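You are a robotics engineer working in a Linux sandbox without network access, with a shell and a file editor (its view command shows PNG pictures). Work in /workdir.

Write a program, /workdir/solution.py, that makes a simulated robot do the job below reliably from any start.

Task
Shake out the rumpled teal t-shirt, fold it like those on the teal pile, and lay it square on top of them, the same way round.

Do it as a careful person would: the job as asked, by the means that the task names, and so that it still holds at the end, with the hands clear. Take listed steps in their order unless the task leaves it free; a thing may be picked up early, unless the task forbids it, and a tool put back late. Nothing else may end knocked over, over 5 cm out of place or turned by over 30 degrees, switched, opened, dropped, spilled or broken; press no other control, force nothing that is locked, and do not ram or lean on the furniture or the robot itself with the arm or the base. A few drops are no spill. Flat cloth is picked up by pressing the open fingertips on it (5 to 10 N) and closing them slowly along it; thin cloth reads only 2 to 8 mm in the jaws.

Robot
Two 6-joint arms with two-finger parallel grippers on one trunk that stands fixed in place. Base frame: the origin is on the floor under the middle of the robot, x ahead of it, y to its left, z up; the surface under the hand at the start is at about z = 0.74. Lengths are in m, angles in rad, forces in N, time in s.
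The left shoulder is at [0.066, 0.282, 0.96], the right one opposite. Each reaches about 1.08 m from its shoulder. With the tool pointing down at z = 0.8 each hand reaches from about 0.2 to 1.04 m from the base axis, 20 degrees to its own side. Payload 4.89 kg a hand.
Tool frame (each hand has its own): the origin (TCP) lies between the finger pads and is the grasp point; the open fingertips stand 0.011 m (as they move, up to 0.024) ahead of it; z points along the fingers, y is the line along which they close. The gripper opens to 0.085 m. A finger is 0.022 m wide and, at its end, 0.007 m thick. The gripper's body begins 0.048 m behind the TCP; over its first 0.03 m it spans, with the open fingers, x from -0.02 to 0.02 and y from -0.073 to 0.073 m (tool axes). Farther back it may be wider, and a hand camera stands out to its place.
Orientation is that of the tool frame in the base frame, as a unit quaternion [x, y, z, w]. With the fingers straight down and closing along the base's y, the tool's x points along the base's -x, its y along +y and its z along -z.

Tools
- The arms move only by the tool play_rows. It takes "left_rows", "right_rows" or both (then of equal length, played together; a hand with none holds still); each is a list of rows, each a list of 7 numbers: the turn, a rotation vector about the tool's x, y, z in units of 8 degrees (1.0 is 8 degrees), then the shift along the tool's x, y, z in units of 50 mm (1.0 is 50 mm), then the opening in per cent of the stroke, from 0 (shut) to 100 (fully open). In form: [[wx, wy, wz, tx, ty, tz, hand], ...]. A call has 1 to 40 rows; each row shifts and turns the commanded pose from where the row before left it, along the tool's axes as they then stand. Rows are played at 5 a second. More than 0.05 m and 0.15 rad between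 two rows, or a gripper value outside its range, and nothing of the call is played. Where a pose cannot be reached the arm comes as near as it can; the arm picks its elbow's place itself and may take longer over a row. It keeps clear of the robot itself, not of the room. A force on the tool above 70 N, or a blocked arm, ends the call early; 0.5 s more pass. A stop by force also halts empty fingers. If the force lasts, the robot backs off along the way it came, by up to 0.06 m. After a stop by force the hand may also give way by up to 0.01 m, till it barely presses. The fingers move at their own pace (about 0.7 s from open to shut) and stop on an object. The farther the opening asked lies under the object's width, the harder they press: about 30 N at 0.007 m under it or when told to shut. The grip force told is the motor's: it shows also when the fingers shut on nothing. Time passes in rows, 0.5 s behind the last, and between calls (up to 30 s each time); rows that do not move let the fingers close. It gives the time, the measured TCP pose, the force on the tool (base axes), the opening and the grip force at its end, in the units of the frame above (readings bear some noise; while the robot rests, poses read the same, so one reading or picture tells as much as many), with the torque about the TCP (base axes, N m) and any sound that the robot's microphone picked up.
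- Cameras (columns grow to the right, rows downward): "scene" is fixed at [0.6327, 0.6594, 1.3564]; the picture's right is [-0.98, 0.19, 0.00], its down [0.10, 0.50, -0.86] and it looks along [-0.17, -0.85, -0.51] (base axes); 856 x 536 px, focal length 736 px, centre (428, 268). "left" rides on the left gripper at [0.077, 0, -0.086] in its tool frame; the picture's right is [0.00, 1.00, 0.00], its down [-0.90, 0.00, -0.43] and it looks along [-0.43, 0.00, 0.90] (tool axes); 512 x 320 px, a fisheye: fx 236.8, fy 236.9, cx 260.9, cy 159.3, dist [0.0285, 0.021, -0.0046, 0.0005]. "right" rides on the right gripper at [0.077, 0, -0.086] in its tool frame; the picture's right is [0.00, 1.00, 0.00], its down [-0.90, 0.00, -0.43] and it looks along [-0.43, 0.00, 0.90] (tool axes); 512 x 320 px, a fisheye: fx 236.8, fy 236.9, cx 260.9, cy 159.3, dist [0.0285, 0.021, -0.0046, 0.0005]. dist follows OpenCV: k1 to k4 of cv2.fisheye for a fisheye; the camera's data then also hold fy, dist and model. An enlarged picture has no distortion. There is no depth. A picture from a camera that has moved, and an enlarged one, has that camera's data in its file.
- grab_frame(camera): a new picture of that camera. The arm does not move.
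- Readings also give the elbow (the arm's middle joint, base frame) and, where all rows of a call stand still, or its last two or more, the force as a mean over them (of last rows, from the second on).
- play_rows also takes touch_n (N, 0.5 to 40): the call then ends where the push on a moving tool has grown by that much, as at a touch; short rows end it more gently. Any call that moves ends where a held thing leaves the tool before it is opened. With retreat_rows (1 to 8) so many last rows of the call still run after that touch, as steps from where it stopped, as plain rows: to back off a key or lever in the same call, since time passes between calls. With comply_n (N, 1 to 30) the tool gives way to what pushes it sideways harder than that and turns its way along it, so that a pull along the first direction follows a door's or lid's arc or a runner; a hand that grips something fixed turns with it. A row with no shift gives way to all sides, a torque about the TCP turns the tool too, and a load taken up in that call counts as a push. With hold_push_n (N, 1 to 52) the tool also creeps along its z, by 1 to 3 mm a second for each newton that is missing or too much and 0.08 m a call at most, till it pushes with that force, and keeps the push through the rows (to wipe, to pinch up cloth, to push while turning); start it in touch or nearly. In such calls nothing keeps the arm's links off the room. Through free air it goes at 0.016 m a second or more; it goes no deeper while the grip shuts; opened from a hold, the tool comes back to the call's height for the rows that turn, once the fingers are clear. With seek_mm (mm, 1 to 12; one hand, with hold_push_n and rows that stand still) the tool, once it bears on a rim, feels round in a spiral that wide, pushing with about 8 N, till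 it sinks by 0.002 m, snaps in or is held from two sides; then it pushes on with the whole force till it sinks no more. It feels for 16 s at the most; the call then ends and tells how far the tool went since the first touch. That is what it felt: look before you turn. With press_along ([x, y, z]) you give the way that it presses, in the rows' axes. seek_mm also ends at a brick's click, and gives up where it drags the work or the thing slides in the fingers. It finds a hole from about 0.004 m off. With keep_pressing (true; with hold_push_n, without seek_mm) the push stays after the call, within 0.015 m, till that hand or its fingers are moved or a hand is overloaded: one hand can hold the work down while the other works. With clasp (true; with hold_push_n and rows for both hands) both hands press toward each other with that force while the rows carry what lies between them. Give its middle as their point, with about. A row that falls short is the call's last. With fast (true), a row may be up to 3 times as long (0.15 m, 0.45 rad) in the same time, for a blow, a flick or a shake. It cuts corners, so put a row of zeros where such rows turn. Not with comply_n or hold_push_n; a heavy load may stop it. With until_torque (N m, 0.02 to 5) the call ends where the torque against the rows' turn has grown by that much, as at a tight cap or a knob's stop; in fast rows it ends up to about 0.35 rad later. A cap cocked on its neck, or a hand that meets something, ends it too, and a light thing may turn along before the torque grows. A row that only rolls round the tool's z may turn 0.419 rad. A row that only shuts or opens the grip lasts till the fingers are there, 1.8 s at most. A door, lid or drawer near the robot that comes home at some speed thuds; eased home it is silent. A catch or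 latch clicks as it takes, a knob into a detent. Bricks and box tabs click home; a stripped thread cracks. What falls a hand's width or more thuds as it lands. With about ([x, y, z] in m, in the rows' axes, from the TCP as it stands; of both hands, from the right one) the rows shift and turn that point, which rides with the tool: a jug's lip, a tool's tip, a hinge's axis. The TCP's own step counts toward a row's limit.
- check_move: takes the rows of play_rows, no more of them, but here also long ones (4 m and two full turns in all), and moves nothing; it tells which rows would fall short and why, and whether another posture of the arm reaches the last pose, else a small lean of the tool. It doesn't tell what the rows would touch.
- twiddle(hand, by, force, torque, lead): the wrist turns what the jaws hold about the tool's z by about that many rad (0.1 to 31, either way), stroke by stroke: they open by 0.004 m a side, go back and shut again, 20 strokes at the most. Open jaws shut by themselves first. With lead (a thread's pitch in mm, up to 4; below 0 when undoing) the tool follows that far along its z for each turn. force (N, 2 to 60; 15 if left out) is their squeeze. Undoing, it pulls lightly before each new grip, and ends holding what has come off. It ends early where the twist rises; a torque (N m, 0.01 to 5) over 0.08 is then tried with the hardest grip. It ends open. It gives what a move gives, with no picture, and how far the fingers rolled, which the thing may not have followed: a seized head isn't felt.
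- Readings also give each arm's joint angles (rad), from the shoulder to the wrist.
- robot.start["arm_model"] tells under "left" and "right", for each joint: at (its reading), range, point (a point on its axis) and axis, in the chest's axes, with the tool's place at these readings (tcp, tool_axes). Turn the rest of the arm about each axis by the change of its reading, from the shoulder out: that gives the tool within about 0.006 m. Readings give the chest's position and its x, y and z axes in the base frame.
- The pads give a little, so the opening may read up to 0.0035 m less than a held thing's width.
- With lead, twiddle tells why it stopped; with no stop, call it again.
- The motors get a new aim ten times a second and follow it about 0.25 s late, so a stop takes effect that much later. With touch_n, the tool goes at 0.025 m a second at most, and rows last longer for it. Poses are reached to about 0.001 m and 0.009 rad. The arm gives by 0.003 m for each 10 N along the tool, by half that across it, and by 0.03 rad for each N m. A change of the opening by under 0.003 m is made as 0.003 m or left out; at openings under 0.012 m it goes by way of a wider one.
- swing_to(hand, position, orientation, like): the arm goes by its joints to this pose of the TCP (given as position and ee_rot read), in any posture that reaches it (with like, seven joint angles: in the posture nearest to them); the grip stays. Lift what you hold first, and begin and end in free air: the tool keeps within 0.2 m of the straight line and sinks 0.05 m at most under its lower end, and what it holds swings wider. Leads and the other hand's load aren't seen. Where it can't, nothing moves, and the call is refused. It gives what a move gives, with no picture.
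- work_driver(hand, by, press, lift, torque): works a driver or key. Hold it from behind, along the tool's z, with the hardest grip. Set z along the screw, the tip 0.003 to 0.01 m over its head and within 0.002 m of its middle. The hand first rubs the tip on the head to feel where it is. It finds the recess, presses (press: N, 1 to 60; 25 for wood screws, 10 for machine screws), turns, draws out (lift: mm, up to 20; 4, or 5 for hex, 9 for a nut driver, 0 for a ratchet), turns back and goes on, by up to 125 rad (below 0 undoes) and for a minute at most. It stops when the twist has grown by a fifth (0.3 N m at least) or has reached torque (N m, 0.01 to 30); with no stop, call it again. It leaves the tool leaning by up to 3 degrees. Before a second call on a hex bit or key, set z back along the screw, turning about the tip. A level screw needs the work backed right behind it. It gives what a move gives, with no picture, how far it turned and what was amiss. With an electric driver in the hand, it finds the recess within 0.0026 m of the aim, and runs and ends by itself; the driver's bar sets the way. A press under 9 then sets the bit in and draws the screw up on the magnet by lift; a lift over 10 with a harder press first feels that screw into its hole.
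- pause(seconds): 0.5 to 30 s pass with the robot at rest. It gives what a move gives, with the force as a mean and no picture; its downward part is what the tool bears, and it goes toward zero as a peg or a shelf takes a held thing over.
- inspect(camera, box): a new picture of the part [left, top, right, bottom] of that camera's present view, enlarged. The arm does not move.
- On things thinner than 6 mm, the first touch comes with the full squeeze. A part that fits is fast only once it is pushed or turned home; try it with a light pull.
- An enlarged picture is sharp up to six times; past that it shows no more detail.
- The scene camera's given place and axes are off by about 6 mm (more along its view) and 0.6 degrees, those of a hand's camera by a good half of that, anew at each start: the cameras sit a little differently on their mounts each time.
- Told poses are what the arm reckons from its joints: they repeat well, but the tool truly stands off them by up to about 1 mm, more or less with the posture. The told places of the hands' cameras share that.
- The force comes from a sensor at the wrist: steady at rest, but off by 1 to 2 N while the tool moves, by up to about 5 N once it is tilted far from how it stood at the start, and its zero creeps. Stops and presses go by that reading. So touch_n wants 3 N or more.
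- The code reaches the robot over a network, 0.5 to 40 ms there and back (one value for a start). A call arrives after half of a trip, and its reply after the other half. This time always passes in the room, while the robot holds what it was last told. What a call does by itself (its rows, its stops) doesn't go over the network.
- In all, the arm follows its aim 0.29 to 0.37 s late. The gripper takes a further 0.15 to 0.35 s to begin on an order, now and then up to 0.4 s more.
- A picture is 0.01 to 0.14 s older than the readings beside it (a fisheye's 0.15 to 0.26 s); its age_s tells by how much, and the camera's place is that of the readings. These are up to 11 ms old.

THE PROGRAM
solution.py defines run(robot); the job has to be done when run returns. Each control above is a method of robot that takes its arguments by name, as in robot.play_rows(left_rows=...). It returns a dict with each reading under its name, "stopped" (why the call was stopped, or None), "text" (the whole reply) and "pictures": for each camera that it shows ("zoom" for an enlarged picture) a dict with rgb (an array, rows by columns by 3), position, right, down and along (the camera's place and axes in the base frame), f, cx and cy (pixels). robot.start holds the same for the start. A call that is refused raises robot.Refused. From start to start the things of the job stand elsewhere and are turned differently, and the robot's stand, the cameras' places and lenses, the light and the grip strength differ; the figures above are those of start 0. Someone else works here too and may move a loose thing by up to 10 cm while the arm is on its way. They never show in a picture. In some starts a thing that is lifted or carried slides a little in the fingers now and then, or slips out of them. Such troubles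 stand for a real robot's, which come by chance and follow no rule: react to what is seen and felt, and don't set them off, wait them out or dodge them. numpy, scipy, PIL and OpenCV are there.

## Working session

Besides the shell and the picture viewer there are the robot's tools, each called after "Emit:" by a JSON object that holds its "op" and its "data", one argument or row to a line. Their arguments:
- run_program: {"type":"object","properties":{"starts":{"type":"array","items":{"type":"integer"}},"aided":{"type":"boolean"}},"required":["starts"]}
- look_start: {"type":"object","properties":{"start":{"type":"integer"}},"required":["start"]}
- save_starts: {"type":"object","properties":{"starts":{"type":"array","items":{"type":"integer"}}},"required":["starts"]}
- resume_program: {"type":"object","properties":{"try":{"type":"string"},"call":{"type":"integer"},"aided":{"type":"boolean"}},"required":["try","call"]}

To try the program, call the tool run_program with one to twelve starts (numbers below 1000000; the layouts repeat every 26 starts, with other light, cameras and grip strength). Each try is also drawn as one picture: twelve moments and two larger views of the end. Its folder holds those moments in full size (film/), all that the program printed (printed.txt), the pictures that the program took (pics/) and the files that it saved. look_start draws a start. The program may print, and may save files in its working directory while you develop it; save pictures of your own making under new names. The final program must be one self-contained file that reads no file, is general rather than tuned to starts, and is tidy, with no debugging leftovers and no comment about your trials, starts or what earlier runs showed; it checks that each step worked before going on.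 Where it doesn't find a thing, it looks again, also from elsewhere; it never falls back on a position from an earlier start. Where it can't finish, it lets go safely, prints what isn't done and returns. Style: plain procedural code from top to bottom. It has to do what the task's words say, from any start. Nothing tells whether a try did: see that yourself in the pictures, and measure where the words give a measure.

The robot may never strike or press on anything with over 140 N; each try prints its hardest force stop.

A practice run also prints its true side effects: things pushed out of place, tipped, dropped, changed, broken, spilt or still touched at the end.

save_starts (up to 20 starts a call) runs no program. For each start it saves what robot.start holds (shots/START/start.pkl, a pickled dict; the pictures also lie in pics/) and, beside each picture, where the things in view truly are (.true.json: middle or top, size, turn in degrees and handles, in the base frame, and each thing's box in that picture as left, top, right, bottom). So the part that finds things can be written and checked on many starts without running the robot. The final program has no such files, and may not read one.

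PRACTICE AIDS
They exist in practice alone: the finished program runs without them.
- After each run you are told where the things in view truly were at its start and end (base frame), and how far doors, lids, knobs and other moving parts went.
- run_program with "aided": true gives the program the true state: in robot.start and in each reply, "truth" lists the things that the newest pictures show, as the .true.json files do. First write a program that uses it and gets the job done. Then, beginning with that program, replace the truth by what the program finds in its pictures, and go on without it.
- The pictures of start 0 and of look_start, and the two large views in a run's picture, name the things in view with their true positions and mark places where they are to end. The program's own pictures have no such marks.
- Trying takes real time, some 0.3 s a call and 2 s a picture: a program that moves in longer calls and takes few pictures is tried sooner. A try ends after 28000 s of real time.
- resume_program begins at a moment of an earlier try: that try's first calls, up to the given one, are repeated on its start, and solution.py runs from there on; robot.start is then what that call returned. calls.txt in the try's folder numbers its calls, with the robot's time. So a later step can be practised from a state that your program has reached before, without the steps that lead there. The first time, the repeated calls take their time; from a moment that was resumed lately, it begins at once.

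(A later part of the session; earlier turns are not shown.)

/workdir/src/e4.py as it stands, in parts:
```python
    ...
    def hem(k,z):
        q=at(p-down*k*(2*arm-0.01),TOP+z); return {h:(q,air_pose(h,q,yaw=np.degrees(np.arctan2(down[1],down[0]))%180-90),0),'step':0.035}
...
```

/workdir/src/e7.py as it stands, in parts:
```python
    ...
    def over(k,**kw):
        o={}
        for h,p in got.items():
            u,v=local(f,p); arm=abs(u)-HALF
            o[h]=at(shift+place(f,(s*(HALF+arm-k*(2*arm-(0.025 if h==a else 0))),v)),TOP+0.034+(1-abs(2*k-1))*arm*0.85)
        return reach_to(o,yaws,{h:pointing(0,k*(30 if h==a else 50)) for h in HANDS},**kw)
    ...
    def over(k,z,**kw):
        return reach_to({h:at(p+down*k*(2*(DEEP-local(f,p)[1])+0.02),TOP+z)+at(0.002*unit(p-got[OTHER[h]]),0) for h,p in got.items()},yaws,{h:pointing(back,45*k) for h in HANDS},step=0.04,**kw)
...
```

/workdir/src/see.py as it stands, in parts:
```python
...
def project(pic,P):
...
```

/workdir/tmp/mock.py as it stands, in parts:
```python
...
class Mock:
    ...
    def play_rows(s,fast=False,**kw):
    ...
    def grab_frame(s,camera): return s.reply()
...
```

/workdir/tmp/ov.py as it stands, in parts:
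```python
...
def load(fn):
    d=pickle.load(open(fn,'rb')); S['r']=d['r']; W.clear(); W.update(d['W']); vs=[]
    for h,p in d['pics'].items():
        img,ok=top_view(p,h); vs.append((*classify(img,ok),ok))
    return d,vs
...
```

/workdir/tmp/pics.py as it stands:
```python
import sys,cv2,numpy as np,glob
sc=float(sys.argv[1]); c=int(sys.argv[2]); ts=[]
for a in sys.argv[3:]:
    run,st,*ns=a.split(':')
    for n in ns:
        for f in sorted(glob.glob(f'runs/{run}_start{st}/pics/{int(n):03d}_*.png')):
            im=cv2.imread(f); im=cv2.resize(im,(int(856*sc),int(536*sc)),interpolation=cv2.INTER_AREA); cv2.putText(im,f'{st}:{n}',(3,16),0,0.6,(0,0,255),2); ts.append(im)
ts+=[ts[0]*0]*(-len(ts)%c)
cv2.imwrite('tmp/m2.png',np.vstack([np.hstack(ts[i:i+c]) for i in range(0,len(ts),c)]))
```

View /workdir/tmp/m2.png

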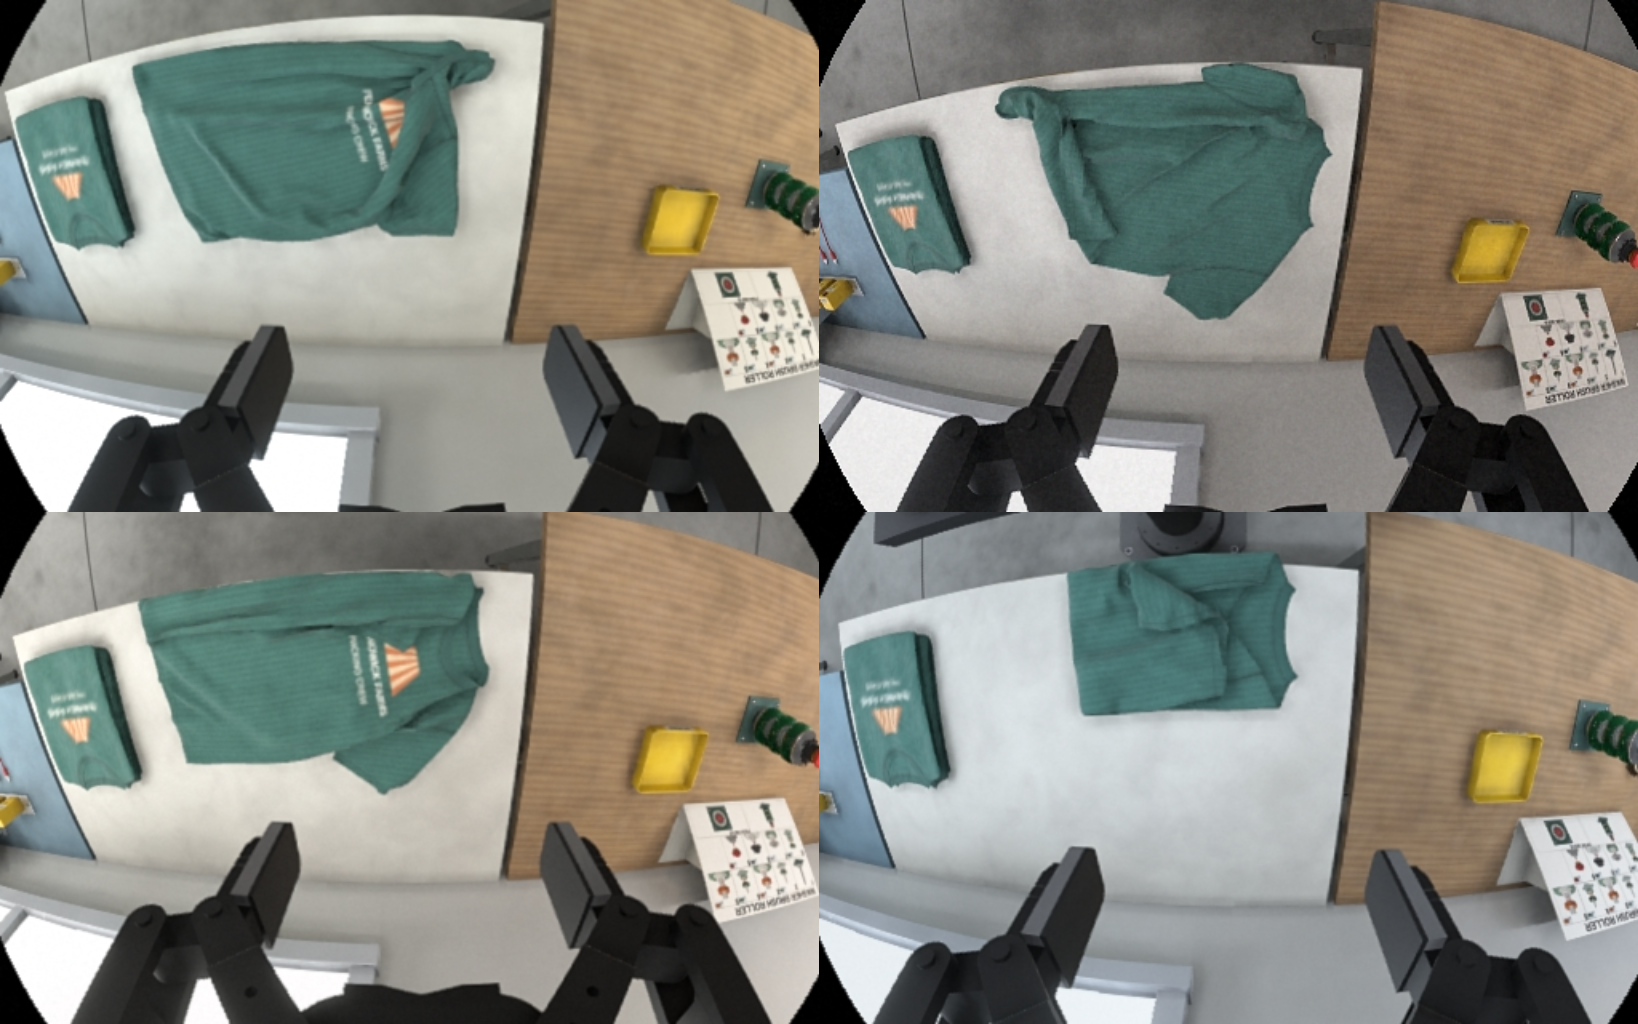

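```bash
cd /workdir; cat > tmp/t6.py <<'E'
import pickle
for n in ('lib0','see','fit'): exec(open(f'src/{n}.py').read())
out=[]
for fn in ('runs/009_start13/036_look.pkl','runs/009_start22/003_look.pkl','runs/009_start17/016_look.pkl'):
    d=pickle.load(open(fn,'rb')); w=d['W'] or pickle.load(open('runs/009_start22/024_look.pkl','rb'))['W']; print(fn,w['near'],w['left'])
    ys=np.arange(w['left']-0.05,w['left']+0.12,0.001); xs=np.arange(w['near']+0.1,w['near']+0.5,0.004)
    P=np.stack(np.meshgrid(xs,ys,indexing='ij'),-1); P=np.dstack([P,np.full(P.shape[:2],0.74)])
    for h,p in d['pics'].items():
        u,v=project(p,P); im=cv2.remap(p['rgb'],u,v,cv2.INTER_CUBIC); print(h,np.round(p['position'],3)); print(np.int32(np.median(im,0)[30:110:2,0])); out.append(cv2.resize(im,None,fx=3,fy=3))
cv2.imwrite('tmp/m2.png',np.vstack([np.hstack([o[:290] for o in out[i::2]]) for i in (0,1)])[:,:,::-1])
E
python3 tmp/t6.py
```

```text
runs/009_start13/036_look.pkl 0.2975 0.4075
left [0.426 0.2   1.415]
[211 211 212 212 211 211 212 213 216 218 217 205 165 105  68  52  55  62
  66  74  78  81  95 117 141 153 156 154 154 154 154 154 154 154 154 155
 154 154 155 155]
right [ 0.432 -0.241  1.414]
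[203 204 205 206 207 206 202 192 170 141 112  88  73  66  67  72  79  87
 100 114 127 137 144 145 146 146 146 146 145 145 145 146 146 146 146 146
 146 146 146 146]
runs/009_start22/003_look.pkl 0.445 0.25749999999999984
left [0.438 0.248 1.398]
[194 195 196 197 199 195 185 143  91  56  41  44  45  46  46  54  70  96
 121 138 145 144 144 143 143 143 143 143 143 143 143 143 143 143 144 144
 143 143 143 143]
right [ 0.439 -0.248  1.398]
[215 216 216 216 216 217 218 219 221 223 223 215 187 148 108  80  68  68
  72  77  82  89 100 119 137 150 156 158 159 159 158 158 158 159 159 160
 160 159 160 159]
runs/009_start17/016_look.pkl 0.5449999999999999 0.4524999999999999
left [0.517 0.246 1.398]
[175 176 177 176 176 177 177 180 187 180 134  79  42  33  36  46  51  59
  66  70  76 101 117 127 129 128 126 126 126 128 128 128 129 129 128 128
 128 128 128 128]
right [ 0.515 -0.192  1.401]
[169 169 169 169 168 168 168 169 170 172 172 172 170 164 153 137 118  97
  79  66  58  58  60  66  74  84  95 104 112 118 121 124 124 124 124 124
 123 123 123 123]
```

```bash
cd /workdir; grep -A1 -E "^ +(0|4|5|7|8) " runs/015_start13/log.txt | cut -c1-220; ls runs/015_start13/*.pkl runs/014_start13/*.pkl; python3 tmp/ov.py 1.4 014:13:$(ls runs/014_start13/*.pkl | head -1 | xargs basename | cut -c1-3):1 015:13:002:1:-1 015:13:010:1:-1; python3 tmp/pics.py 0.9 2 015:13:99:104
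```

```text
  0 start t=133.6 R0 | l [0.497, 0.201, 1.321] F[-0.1, -0.2, -0.7] w0.0847 g0.1 | r [0.499, -0.238, 1.318] F[0.1, -0.1, 0.4] w0.0851 g0.1
      T [[0.642, -0.322, 0.753], [0.464, -0.331, 0.745], [0.497, 0.195, 0.745], [0.491, 0.197, 0.773]] [0.472, 0.319, 0.742] 0.56
--
  4 pinch[10] t=140.3 R46 | l [0.359, 0.274, 0.768] F[1.5, 3.0, 10.9] w0.0032 g23.0 | r [0.598, 0.287, 0.768] F[-0.6, 1.7, 7.5] w0.0025 g22.1
      T [[0.64, -0.318, 0.754], [0.462, -0.327, 0.745], [0.499, 0.2, 0.745], [0.496, 0.202, 0.773]] [0.478, 0.299, 0.752] 0.54
  5 over[21] t=145.4 R118 | l [0.427, -0.395, 0.781] F[0.7, 2.0, 1.3] w0.0029 g22.8 | r [0.672, -0.356, 0.785] F[-1.3, 0.6, 0.3] w0.0025 g23.1
      T [[0.657, -0.364, 0.752], [0.474, -0.389, 0.746], [0.542, -0.222, 0.758], [0.557, -0.208, 0.746]] [0.544, -0.364, 0.775] 0.29
  7 open[7] t=147.8 R149 | l [0.429, -0.425, 0.794] F[0.3, 0.2, -0.4] w0.026 g0.1 | r [0.677, -0.396, 0.829] F[-0.6, -0.3, 0.0] w0.0256 g0.1
      T [[0.657, -0.365, 0.751], [0.475, -0.391, 0.747], [0.541, -0.222, 0.758], [0.557, -0.208, 0.746]] [0.552, -0.39, 0.749] 0.3
--
  8 look[6] t=151.3 R158 | l [0.5, 0.201, 1.318] F[1.0, -0.2, -1.1] w0.0851 g0.1 | r [0.5, -0.241, 1.321] F[0.2, 0.0, -0.1] w0.0851 g0.1
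      T [[0.657, -0.365, 0.751], [0.475, -0.391, 0.747], [0.541, -0.222, 0.758], [0.557, -0.208, 0.746]] [0.552, -0.39, 0.749] 0.3
runs/014_start13/002_look.pkl
runs/014_start13/011_look.pkl
runs/015_start13/002_look.pkl
runs/015_start13/010_look.pkl
runs/015_start13/021_look.pkl
014:13:002:1 [[-0.215, 0.68], [0.075, 0.662], [-0.017, 0.137], [-0.342, 0.146], [-0.0, 0.012]]
015:13:002:1:-1 [[-0.099, 0.668], [0.079, 0.658], [-0.011, 0.139], [-0.005, 0.136], [0.001, 0.013]]
015:13:010:1:-1 [[0.102, 0.018], [-0.081, 0.041], [0.028, 0.187], [0.047, 0.196], [-0.006, 0.022]]
```

View /workdir/tmp/m1.png

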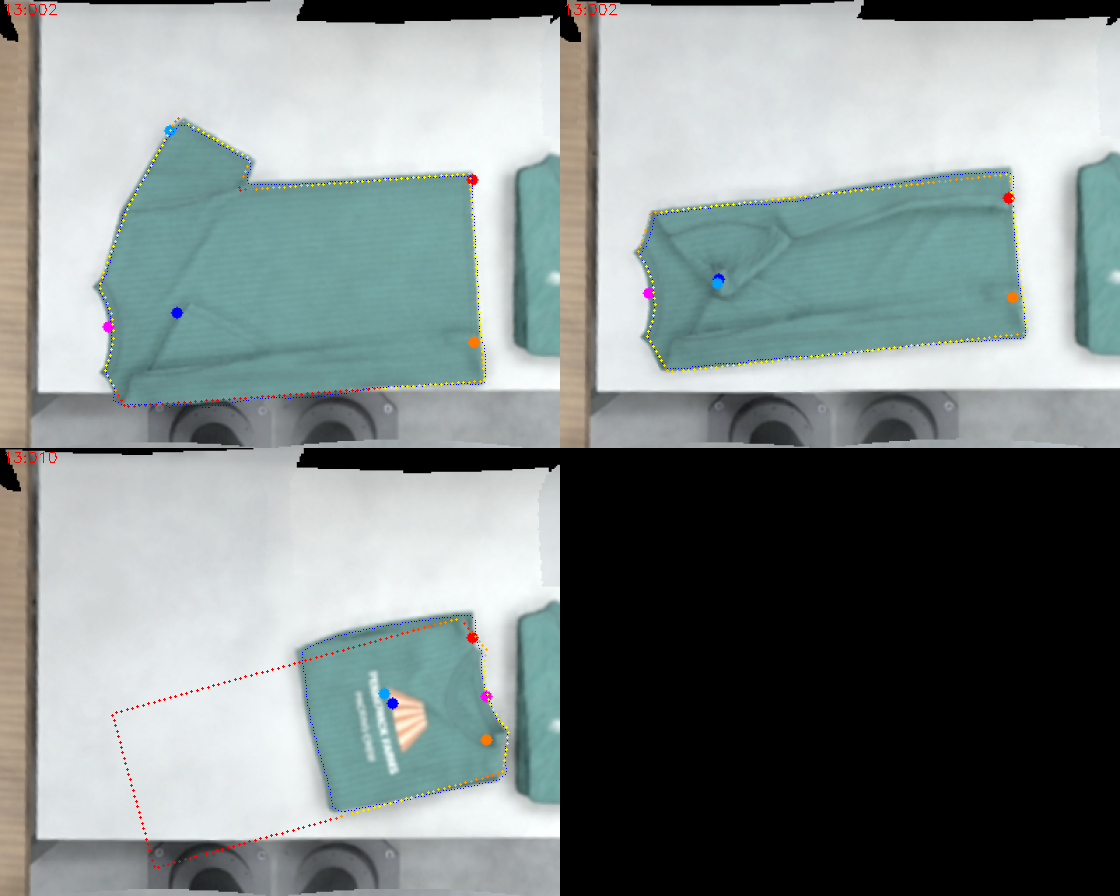

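View /workdir/tmp/m2.png

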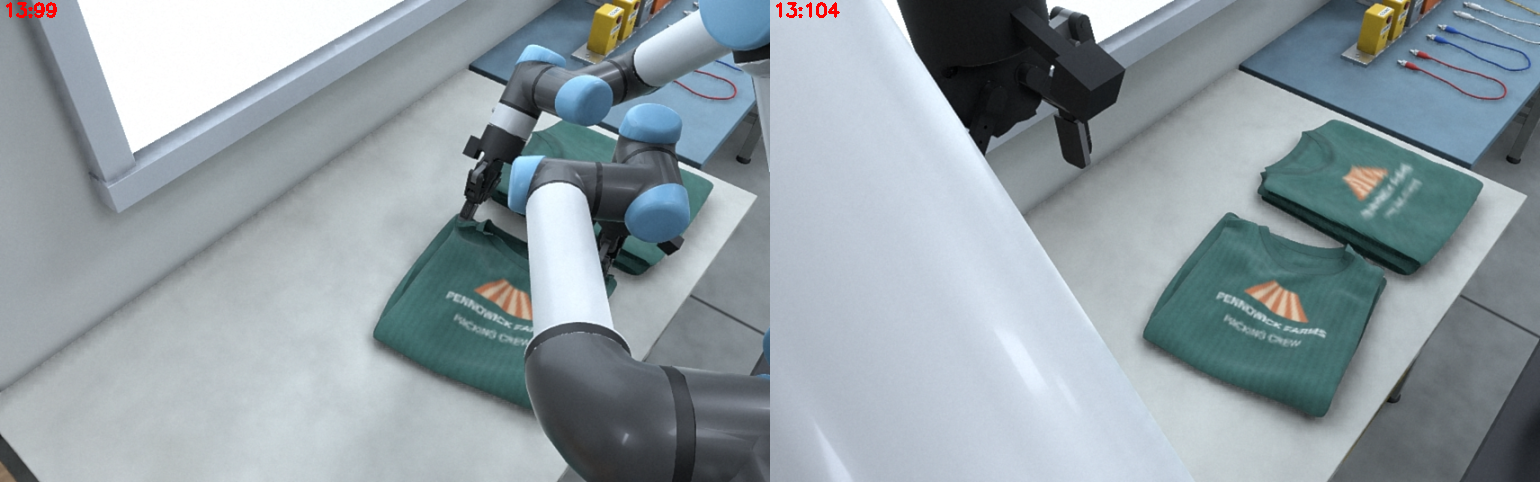

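```bash
mkdir -p /workdir/new; cd /workdir/new; cat > a_base.py <<'E'
"""Shake out a rumpled t-shirt, fold it like those on the pile and lay it square on top of them.

The shirt is hung by its corners, its shoulders and its sides until it lies flat. Its sides are
folded in and its collar half is folded over. Only one hand reaches the pile where it stands, so
the pile is slid up to the folded shirt, both hands draw the shirt onto it, and it is slid back.

A frame is (x, y, angle) on the table; its u runs across a shirt and its v from collar to hem.
"""
import cv2
import numpy as np
from scipy.ndimage import gaussian_filter1d
from scipy.spatial import cKDTree
from scipy.spatial.transform import Rotation

HANDS = ("left", "right")
SIDE = {"left": 1, "right": -1}
OTHER = {"left": "right", "right": "left"}
STROKE = 0.085
SHUT_TIP = 0.024

TOP = 0.74
PILE_TOP = TOP + 0.039
TABLE_DEPTH = 0.70

LENGTH = 0.675
HALF_BODY = 0.228
HALF_FOLDED = 0.143
FOLDED_LENGTH = 0.372
NECK = [(0.02, 0.02), (0.05, 0.012), (0.075, 0)]
OPEN_SIDE = [(0.212, 0.062), (0.365, 0.161), (0.282, 0.286), (HALF_BODY, 0.26), (HALF_BODY, LENGTH)]
FOLDED_SIDE = [(HALF_FOLDED, 0.031), (HALF_FOLDED, LENGTH)]

CELL = 0.0025
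MAP_ORIGIN = np.array([0.0, -1.1])
MAP_X, MAP_Y = np.meshgrid(np.arange(0.0, 1.3, CELL), np.arange(-1.1, 0.95, CELL), indexing="ij")

now = {}
table = {}


# ---------------------------------------------------------------- plane geometry

def unit(v):
    return np.asarray(v, float) / (np.linalg.norm(v) + 1e-12)


def at(xy, z):
    return np.array([xy[0], xy[1], z])


def angle_of(v):
    return np.degrees(np.arctan2(v[1], v[0]))


def wrapped(degrees):
    return (degrees + 180) % 360 - 180


def axes(frame):
    """The frame's u and v directions, as rows."""
    c, s = np.cos(frame[2]), np.sin(frame[2])
    return np.array([[c, s], [-s, c]])


def place(frame, uv):
    return np.asarray(uv, float) @ axes(frame) + frame[:2]


def local(frame, xy):
    return (np.asarray(xy, float) - frame[:2]) @ axes(frame).T


# ---------------------------------------------------------------- the arms

def pose(hand):
    reading = now["reading"]
    return np.array(reading[hand + "_position"]), Rotation.from_quat(reading[hand + "_ee_rot"])


def fingertips(hand):
    position, rotation = pose(hand)
    return position + rotation.apply([0, 0, SHUT_TIP])


def finger_lead(width):
    """How far the fingertips stand ahead of the TCP at this opening."""
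    return SHUT_TIP - 0.057 + np.sqrt(0.057 ** 2 - (width / 2 - 0.006) ** 2)


def holds(hand):
    return now["opening"][hand] == 0 and now["reading"][hand + "_width"] > 0.0006


def aim(azimuth=0, tilt=0, yaw=0):
    """The tool pointing down, turned by yaw about the vertical and then tilted toward the azimuth."""
    a = np.radians(azimuth)
    lean = Rotation.from_rotvec(np.radians(tilt) * np.array([np.sin(a), -np.cos(a), 0]))
    return lean * Rotation.from_euler("z", yaw, degrees=True) * Rotation.from_quat([0, 1, 0, 0])


def yaw_of(hand):
    rotation = pose(hand)[1]
    z = rotation.apply([0, 0, 1])
    upright = Rotation.from_rotvec(unit(np.cross(z, [0, 0, -1])) * np.arccos(np.clip(-z[2], -1, 1)))
    return wrapped(angle_of((upright * rotation).apply([0, 1, 0])) - 90)


def shoulder_of(hand):
    return np.array([0.06, 0.42 * SIDE[hand], 0.96])


def bearing(hand, xy):
    return angle_of(np.asarray(xy)[:2] - shoulder_of(hand)[:2])


def joints(hand, position, rotation):
    """The arm's joints from the TCP to the shoulder, and how squarely the wrist stands (0 to 1)."""
    shoulder, z = shoulder_of(hand), rotation.apply([0, 0, 1])
    wrist = position - 0.242 * z
    out = wrist - shoulder
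    swing = np.arctan2(out[1], out[0]) + SIDE[hand] * np.arcsin(min(1, 0.134 / np.hypot(out[0], out[1])))
    normal = np.array([-np.sin(swing), np.cos(swing), 0])
    link, offset = np.cross(z, normal), 0.134 * SIDE[hand] * normal
    inner = wrist - 0.1 * unit(link)
    line = inner + offset - shoulder
    span = np.linalg.norm(line)
    along = np.clip((span ** 2 + 0.425 ** 2 - 0.392 ** 2) / (2 * span), 0, 0.425)
    elbow = shoulder + (along * line + np.sqrt(0.425 ** 2 - along ** 2) * np.cross(line, normal)) / span
    chain = [position, wrist, inner, inner + offset, elbow, elbow + offset, shoulder + offset]
    return np.array(chain), np.linalg.norm(link)


def fits(hand, position, rotation, stretch=0.80):
    """Whether the arm reaches this pose with the hand clear of the table, the wall and the trunk."""
    chain, squareness = joints(hand, position, rotation)
    shoulder = shoulder_of(hand)
    body = position + rotation.apply([[0, 0, -0.06], [0, 0, -0.3], [0.04, 0, -0.086]])
    rim = position + rotation.apply([[0.11, 0.025, -0.065], [0.11, -0.025, -0.065], [0, 0.07, -0.05],
                                     [0, -0.07, -0.05], [-0.08, 0, -0.13]])
    return (0.24 < np.linalg.norm(chain[3] - shoulder) < stretch and squareness > 0.35
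            and np.linalg.norm(chain[1, :2] - shoulder[:2]) > 0.19
            and rotation.apply([1, 0, 0]) @ unit(chain[1] - chain[2]) < 0.87
            and body[:, 0].max() < table["far"] - 0.135
            and rim[:, 2].min() > TOP + 0.008 and rim[np.argmin(rim[:, 2]), 0] > 0.15)


def skeleton(hand, position, rotation):
    chain = joints(hand, position, rotation)[0]
    links = chain[:-1] + np.linspace(0, 1, 7)[:, None, None] * np.diff(chain, axis=0)
    return np.vstack([links.reshape(-1, 3), position + rotation.apply([0.065, 0, -0.086])])


def arm_gap(a, b):
    return float(np.sqrt(((a[:, None] - b) ** 2).sum(-1).min()))


def cheapest(tries, pose_for):
    """The first few of the (cost, aim's arguments) for which pose_for gives a position."""
    found = []
    for cost, angles in sorted(tries):
        rotation = aim(*angles)
        position = pose_for(rotation)
        if position is not None:
            found.append((cost, position, rotation))
        if len(found) == 24:
            break
    return found


def choose(options):
    """Of each hand's (cost, position, rotation), the cheapest that leave room between the arms."""
    if not all(options.values()):
        raise RuntimeError("a place is out of reach")
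    if len(options) == 1:
        return {hand: found[0][1:] for hand, found in options.items()}
    left, right = ([(cost, (p, r), skeleton(hand, p, r)) for cost, p, r in options[hand]] for hand in HANDS)
    a, b = min(((a, b) for a in left for b in right),
               key=lambda pair: pair[0][0] + pair[1][0] + 2000 * max(0, 0.17 - arm_gap(pair[0][2], pair[1][2])))
    if arm_gap(a[2], b[2]) < 0.13:
        raise RuntimeError("the arms are in each other's way")
    return {"left": a[1], "right": b[1]}


def carry_options(hand, tip, yaw, azimuth, tilt):
    """Poses with the shut fingertips at this point, by how far they point from the way asked."""
    def pose_for(rotation):
        position = tip - rotation.apply([0, 0, SHUT_TIP])
        return position if fits(hand, position, rotation) else None

    wish = np.radians(tilt)
    tries = [(0, (azimuth, tilt, yaw)), (abs(tilt), (0, 0, yaw))]
    for swerve in range(-180, 180, 15):
        for lean in np.radians(range(10, 101, 10)):
            nearness = np.cos(lean) * np.cos(wish) + np.sin(lean) * np.sin(wish) * np.cos(np.radians(swerve))
            tries.append((np.degrees(np.arccos(min(1, nearness))), (azimuth + swerve, np.degrees(lean), yaw)))
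    return cheapest(tries, pose_for)


def carry(tips, yaws, azimuth, tilt, **pace):
    """A leg that takes the shut fingertips to these points, tilted toward the azimuth where the arms allow."""
    poses = choose({hand: carry_options(hand, tip, yaws[hand], azimuth, tilt) for hand, tip in tips.items()})
    return dict({hand: (*poses[hand], 0) for hand in tips}, **pace)


def shifted(shifts, opening=None, **pace):
    """A leg that shifts the hands from where they stand now."""
    return dict({hand: (pose(hand)[0] + shift, None, opening) for hand, shift in shifts.items()}, **pace)


def move(*legs, **options):
    """Play the legs. Each gives hands their (position, rotation, opening), with None for a part that
    stays, and may ask for a least number of "rows" or a longest "step"."""
    poses = {hand: pose(hand) for hand in HANDS if any(hand in leg for leg in legs)}
    rows = {hand: [] for hand in poses}
    pace = 2.9 if options.get("fast") else 0.97
    for leg in legs:
        count, changes = leg.get("rows", 1), {}
        for hand, (position, rotation) in poses.items():
            goal, heading, opening = leg.get(hand, (None, None, None))
            shift = np.zeros(3) if goal is None else goal - position
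            spin = np.zeros(3) if heading is None else (rotation.inv() * heading).as_rotvec()
            now["opening"][hand] = now["opening"][hand] if opening is None else opening
            count = max(count, np.linalg.norm(shift) / leg.get("step", 0.05 * pace), np.linalg.norm(spin) / (0.15 * pace))
            changes[hand] = shift, spin
        count = int(np.ceil(count))
        for hand, (shift, spin) in changes.items():
            position, rotation = poses[hand]
            for i in range(count):
                step = (rotation * Rotation.from_rotvec(spin * i / count)).inv().apply(shift / count)
                rows[hand].append([float(a) for a in (*np.degrees(spin / count) / 8, *step / 0.05, now["opening"][hand])])
            poses[hand] = position + shift, rotation * Rotation.from_rotvec(spin)
    for first in range(0, max(map(len, rows.values())), 40):
        part = {hand + "_rows": played[first:first + 40] for hand, played in rows.items()}
        now["reading"] = now["robot"].play_rows(**part, **options)
        if now["reading"]["stopped"] and "touch_n" in options:
            return
        if now["reading"]["stopped"]:
            raise RuntimeError(now["reading"]["stopped"])
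    if any(np.linalg.norm(pose(hand)[0] - goal) > 0.06 for hand, (goal, _) in poses.items()):
        raise RuntimeError("a hand fell short of its place")


E
cat > b_see.py <<'E'
# ---------------------------------------------------------------- seeing

def cell(xy):
    index = np.rint((np.asarray(xy)[:2] - MAP_ORIGIN) / CELL).astype(int)
    return tuple(np.clip(index, 0, np.array(MAP_X.shape) - 1))


def spot(index):
    return np.asarray(index, float) * CELL + MAP_ORIGIN


def disc(radius):
    return cv2.getStructuringElement(cv2.MORPH_ELLIPSE, (2 * round(radius / CELL) + 1,) * 2)


def project(picture, points):
    """The pixels of a hand's fisheye camera that show these points."""
    offset = np.asarray(points, np.float32) - np.float32(picture["position"])
    x, y, z = (offset @ np.float32(picture[axis]) for axis in ("right", "down", "along"))
    radius = np.hypot(x, y) + 1e-9
    angle = np.arctan2(radius, z)
    k, square = np.float32(picture["dist"]), angle * angle
    bent = angle * (1 + square * (k[0] + square * (k[1] + square * (k[2] + square * k[3]))))
    scale = np.where(angle < 1.12, bent / radius, 1e6)
    return np.float32(picture["cx"] + picture["f"] * scale * x), np.float32(picture["cy"] + picture["fy"] * scale * y)


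def unhidden(picture, hand):
    """The pixels that the hand's own gripper does not cover."""
    position, rotation = pose(hand)
    width = now["reading"][hand + "_width"]
    boxes = [((-0.024, 0.024), (-0.078, 0.078), (-0.085, -0.043))]
    for s in (-1, 1):
        boxes.append(((-0.014, 0.014), (s * (width / 2 - 0.003), s * (width / 2 + 0.012)), (-0.03, finger_lead(width) + 0.003)))
        boxes.append(((-0.018, 0.018), (s * (width / 2 - 0.006), s * (width / 2 + 0.03)), (-0.05, finger_lead(width) - 0.034)))
    free = np.zeros(picture["rgb"].shape[:2], np.uint8)
    free[1:-1, 1:-1] = 1
    for box in boxes:
        grid = np.stack(np.meshgrid(*[np.linspace(*span, 4) for span in box]), -1).reshape(-1, 3)
        pixels = np.stack(project(picture, position + rotation.apply(grid)), -1)
        pixels = pixels[np.abs(pixels).max(1) < 5000]
        if len(pixels) > 2:
            cv2.fillConvexPoly(free, cv2.convexHull(np.int32(pixels)), 0)
    return free


def plane_view(picture, hand, z=TOP + 0.004):
    """The picture as a map of the plane at height z, with its colours set against the table's white."""
    columns, rows = project(picture, np.stack([MAP_X, MAP_Y, np.full_like(MAP_X, z)], -1))
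    seen = cv2.remap(unhidden(picture, hand), columns, rows, cv2.INTER_NEAREST) > 0
    rgb = cv2.blur(cv2.remap(picture["rgb"], columns, rows, cv2.INTER_LINEAR), (3, 3)).astype(np.float32) + 3
    top = seen & (MAP_X > table["near"] + 0.03) & (MAP_X < table["far"] - 0.05) & (np.abs(MAP_Y - table["mid"]) < 0.45)
    samples = rgb[top if top.sum() > 500 else seen]
    rgb /= np.median(samples[samples.min(1) >= np.percentile(samples.min(1), 80)], 0)
    r, g, b = np.moveaxis(rgb, -1, 0)
    teal = seen & (g - r > 0.11 * (g + r)) & (b < 1.12 * g)
    distance = np.hypot(MAP_X - picture["position"][0], MAP_Y - picture["position"][1])
    return {"picture": picture, "hand": hand, "seen": seen, "rgb": rgb, "teal": teal,
            "pale": seen & ~teal & (r + g + b > 1.3), "orange": seen & (r > 1.3 * b) & (r > 0.55),
            "weight": np.float32(1 / (1 + (distance / 0.6) ** 2))}


def take_views(hands=HANDS):
    return [plane_view(now["robot"].grab_frame(camera=hand)["pictures"][hand], hand) for hand in hands]


def blobs(mask, least):
    """The mask's parts of more than this area, with their holes filled, the largest first."""
    mask = cv2.morphologyEx(np.uint8(mask), cv2.MORPH_OPEN, np.ones((3, 3), np.uint8))
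    mask = cv2.morphologyEx(mask, cv2.MORPH_CLOSE, disc(0.005))
    contours = sorted(cv2.findContours(mask, cv2.RETR_EXTERNAL, cv2.CHAIN_APPROX_NONE)[0], key=cv2.contourArea)
    return [cv2.drawContours(np.zeros_like(mask), [contour], 0, 1, -1)
            for contour in contours[::-1] if cv2.contourArea(contour) * CELL ** 2 > least]


def outline(mask):
    return spot(max(cv2.findContours(mask, cv2.RETR_EXTERNAL, cv2.CHAIN_APPROX_NONE)[0], key=len)[:, 0, ::-1])


def edge(mask, point, inward, reach=0.06):
    """Where the mask begins on the line through this point."""
    for t in np.arange(-reach, reach, CELL / 2):
        if mask[cell(point + t * inward)]:
            return point + t * inward
    raise RuntimeError("the cloth's edge is not where it was expected")


def way_in(mask, point):
    inside = spot(np.argwhere(mask))
    return unit(inside[np.linalg.norm(inside - point, axis=1) < 0.05].mean(0) - point)


def pattern(near_side, far_side):
    """The outline of a shirt in its frame, with its sides at negative and positive u as given."""
    return np.vstack([NECK + far_side, np.array(NECK + near_side)[::-1] * [-1, 1]])


def folded_pattern():
    """The outline of a folded shirt about its middle."""
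    return np.minimum(pattern(FOLDED_SIDE, FOLDED_SIDE), [1, FOLDED_LENGTH]) - [0, FOLDED_LENGTH / 2]


def resample(polygon, step):
    """Evenly spaced points of a closed line, and its outward normals there."""
    polygon = np.vstack([polygon, polygon[:1]])
    run = np.r_[0, np.cumsum(np.linalg.norm(np.diff(polygon, axis=0), axis=1))]
    points = np.stack([np.interp(np.arange(0, run[-1] - step / 2, step), run, column) for column in polygon.T], 1)
    normals = (np.roll(points, -1, 0) - np.roll(points, 1, 0))[:, ::-1] * [1, -1]
    return points, np.sign(np.sum(points * normals)) * normals / np.linalg.norm(normals, axis=1)[:, None]


def fit(mask, shape):
    """Lay the shape on as much of the mask's outline as will match. Gives the shape's frame, points
    along the shape, and how well each of them is matched (0 to 1; nan beyond the table's edge)."""
    rim, rim_normals = resample(gaussian_filter1d(outline(mask), 2, axis=0, mode="wrap"), 0.005)
    on_table = rim[:, 0] > table["near"] + 0.008
    rim, rim_normals = (rim + CELL / 2 * rim_normals)[on_table], rim_normals[on_table]
    tree = cKDTree(np.c_[rim, 0.02 * rim_normals])
    points, normals = resample(shape, 0.01)
    middle = points.mean(0)
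    weights = np.where((points[:, 1] < shape[:, 1].min() + 0.1) & (np.abs(points[:, 0]) < 0.16), 2.0, 1.0)

    guesses = []
    for angle in np.radians(np.arange(0, 360, 4)):
        turned = axes((0, 0, angle))
        i, j = np.nonzero(normals @ turned @ rim_normals[::2].T > 0.93)
        bins = np.int32((rim[::2][j] - (points[i] - middle) @ turned + [0.5, 1.6]) / 0.012)
        votes = np.bincount(bins[:, 0] * 270 + bins[:, 1], weights[i], 200 * 270).astype(float)
        votes = cv2.GaussianBlur(votes.reshape(200, 270), (3, 3), 0)
        peak = np.array(np.unravel_index(votes.argmax(), votes.shape))
        guesses.append((votes.max(), np.r_[(peak + 0.5) * 0.012 - [0.5, 1.6] - middle @ turned, angle]))

    results = []
    for _, frame in sorted(guesses, key=lambda guess: -guess[0])[:14]:
        for reach in (0.025, 0.02, 0.014, 0.01, 0.01):
            placed = place(frame, points)
            distances, j = tree.query(np.c_[placed, 0.02 * normals @ axes(frame)])
            trust = weights * np.exp(-(distances / reach) ** 2)
            arms, n = placed - placed.mean(0), rim_normals[j]
            slopes = np.c_[n, arms[:, 0] * n[:, 1] - arms[:, 1] * n[:, 0]]
            change = np.linalg.solve(slopes.T @ (slopes * trust[:, None]) + np.diag([0.1, 0.1, 0.01]),
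                                     slopes.T @ (trust * ((rim[j] - placed) * n).sum(1)))
            origin = place(np.r_[placed.mean(0) + change[:2], change[2]], frame[:2] - placed.mean(0))
            frame = np.r_[origin, frame[2] + change[2]]
        hits = np.exp(-(tree.query(np.c_[place(frame, points), 0.02 * normals @ axes(frame)])[0] / 0.014) ** 2)
        results.append((weights @ hits, frame, hits))
    _, frame, hits = max(results, key=lambda result: result[0])
    hits[place(frame, points)[:, 0] < table["near"] + 0.012] = np.nan
    return np.r_[frame[:2], np.radians(wrapped(np.degrees(frame[2])))], points, hits


def share(match, u_range=(-1, 1), v_range=(-1, 1)):
    """How well this part of a fitted shape is matched."""
    _, points, hits = match
    u, v = points.T
    part = hits[(u > min(u_range)) & (u < max(u_range)) & (v > v_range[0]) & (v < v_range[1])]
    return float(np.nanmean(part)) if np.isfinite(part).any() else 0.5


def around_pile(margin):
    u, v = np.moveaxis(local(table["pile"], np.dstack([MAP_X, MAP_Y])), -1, 0)
    return (np.abs(u) < HALF_FOLDED + margin) & (np.abs(v) < FOLDED_LENGTH / 2 + 0.01 + margin)


def find_pile(view, zone=True):
    """The frame of the teal thing in this zone that is shaped like a folded shirt, or None."""
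    footprint = view["teal"] & plane_view(view["picture"], view["hand"], PILE_TOP)["teal"] & zone
    matches = [fit(part, folded_pattern()) for part in blobs(footprint, 0.06)]
    best = max(matches, key=share, default=None)
    return best[0] if best is not None and share(best) > 0.55 else None


def follow_pile(view):
    """Bring the pile's frame up to date, and tell whether it was seen."""
    frame = find_pile(view, around_pile(0.12))
    if frame is None or np.linalg.norm(frame[:2] - table["pile"][:2]) > 0.13:
        return False
    turned = (frame[2] - table["pile"][2] + np.pi / 2) % np.pi - np.pi / 2
    table["pile"] = np.r_[frame[:2], table["pile"][2] + turned]
    return True


def steepest_rise(profile, first, last):
    rise = np.nan_to_num(np.convolve(profile.filled(np.nan), [1, 1, 1, 1, 0, -1, -1, -1, -1], "same"))
    return first + int(np.argmax(rise[first:last]))


def survey():
    """Find the pile and the table's edges."""
    for x, y in ((0.5, 0), (0.56, -0.15), (0.44, 0.15)):
        table.update(near=0.1, far=0.9, mid=y)
        move({hand: (np.array([x, y + 0.25 * SIDE[hand], 1.3]), aim(0, -10), 100) for hand in HANDS}, fast=True)
        views = take_views()
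        table["pile"] = find_pile(views[1])
        if table["pile"] is not None:
            break
    else:
        raise RuntimeError("the pile was not found")
    corners = place(table["pile"], folded_pattern())
    (i0, j0), (i1, j1) = cell(corners.min(0)), cell(corners.max(0) + [0, 0.7])
    hidden = [np.repeat((~view["seen"] | view["teal"])[..., None], 3, -1) for view in views]
    rgb = np.ma.mean(np.ma.array([view["rgb"] for view in views], mask=hidden), 0)
    near = steepest_rise(np.ma.median(rgb[:, j0:j1, 1], 1), max(5, i0 - 32), i0)
    left = steepest_rise(-np.ma.median(rgb[i0:i1, :, 2], 0), j1 - 40, min(j1 + 160, MAP_Y.shape[1] - 5))
    table["near"], table["left"] = spot((near, left))
    table["far"] = table["near"] + TABLE_DEPTH
    table["mid"] = (table["left"] + corners[:, 1].max()) / 2


def find_shirt(views):
    """The shirt's mask, or None."""
    teal, pale = (cv2.GaussianBlur(sum(view[kind] * view["weight"] for view in views), (0, 0), 1.6)
                  for kind in ("teal", "pale"))
    printed = np.any([view["orange"] for view in views], 0) & (MAP_Y < table["left"] - 0.02) & (MAP_X > table["near"] + 0.02)
    zone = ((MAP_X > table["near"] - 0.06) & (MAP_X < table["far"] + 0.02)
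            & (MAP_Y < table["left"] + 0.2) & (MAP_Y > table["pile"][1] - 0.1) & ~around_pile(0.016))
    parts = blobs(((teal > pale + 0.03) | printed) & zone, 0.003)
    return parts[0] if parts else None


def print_area(mask, views):
    inner = cv2.erode(mask, disc(0.02)) > 0
    return max((view["pale"] & inner).sum() for view in views) * CELL ** 2


def look_pose(hand, y=None):
    """A pose high over the table from which the hand's camera takes in its whole depth."""
    y = table["mid"] + 0.22 * SIDE[hand] if y is None else y
    position = np.array([min(table["near"] + 0.2, 0.6), y, 1.32])
    for tilt in range(-10, 40, 2):
        rotation = aim(0, tilt)
        camera = position + rotation.apply([0.077, 0, -0.086])
        nearest = camera[0] + (camera[2] - TOP) * np.tan(np.radians(tilt - 11))
        if fits(hand, position, rotation) and nearest > table["near"] - 0.09:
            break
    return position, rotation, 100


def look():
    """Raise both hands and find the shirt, from other places too if need be."""
    for aside in (0, 0.15, -0.15):
        move({hand: look_pose(hand, table["mid"] + 0.22 * SIDE[hand] + aside) for hand in HANDS}, fast=True)
        views = take_views()
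        follow_pile(views[1])
        mask = find_shirt(views)
        if mask is not None:
            return mask, views
    raise RuntimeError("the shirt was not found")


def glance(hands):
    """The shirt's mask as these hands see it from where they are."""
    mask = find_shirt(take_views(hands))
    if mask is None:
        raise RuntimeError("the shirt is out of sight")
    return mask


E
grep -n "elbow-out" ../src/arm.py; python3 - <<'E'
import pickle
d=pickle.load(open('/workdir/shots/0/start.pkl','rb')); print(d['pictures']['left'].keys(), d['left_elbow'], d['right_elbow'])
E
```

```text
11:    return np.array([p,wrist,inner,inner+out,elbow,elbow-out,base-out]),d,lean
dict_keys(['position', 'right', 'down', 'along', 'f', 'cx', 'cy', 'fy', 'dist', 'model', 'age_s', 'rgb']) [0.0989, 0.4149, 1.383] [0.1131, -0.3971, 1.381]
```

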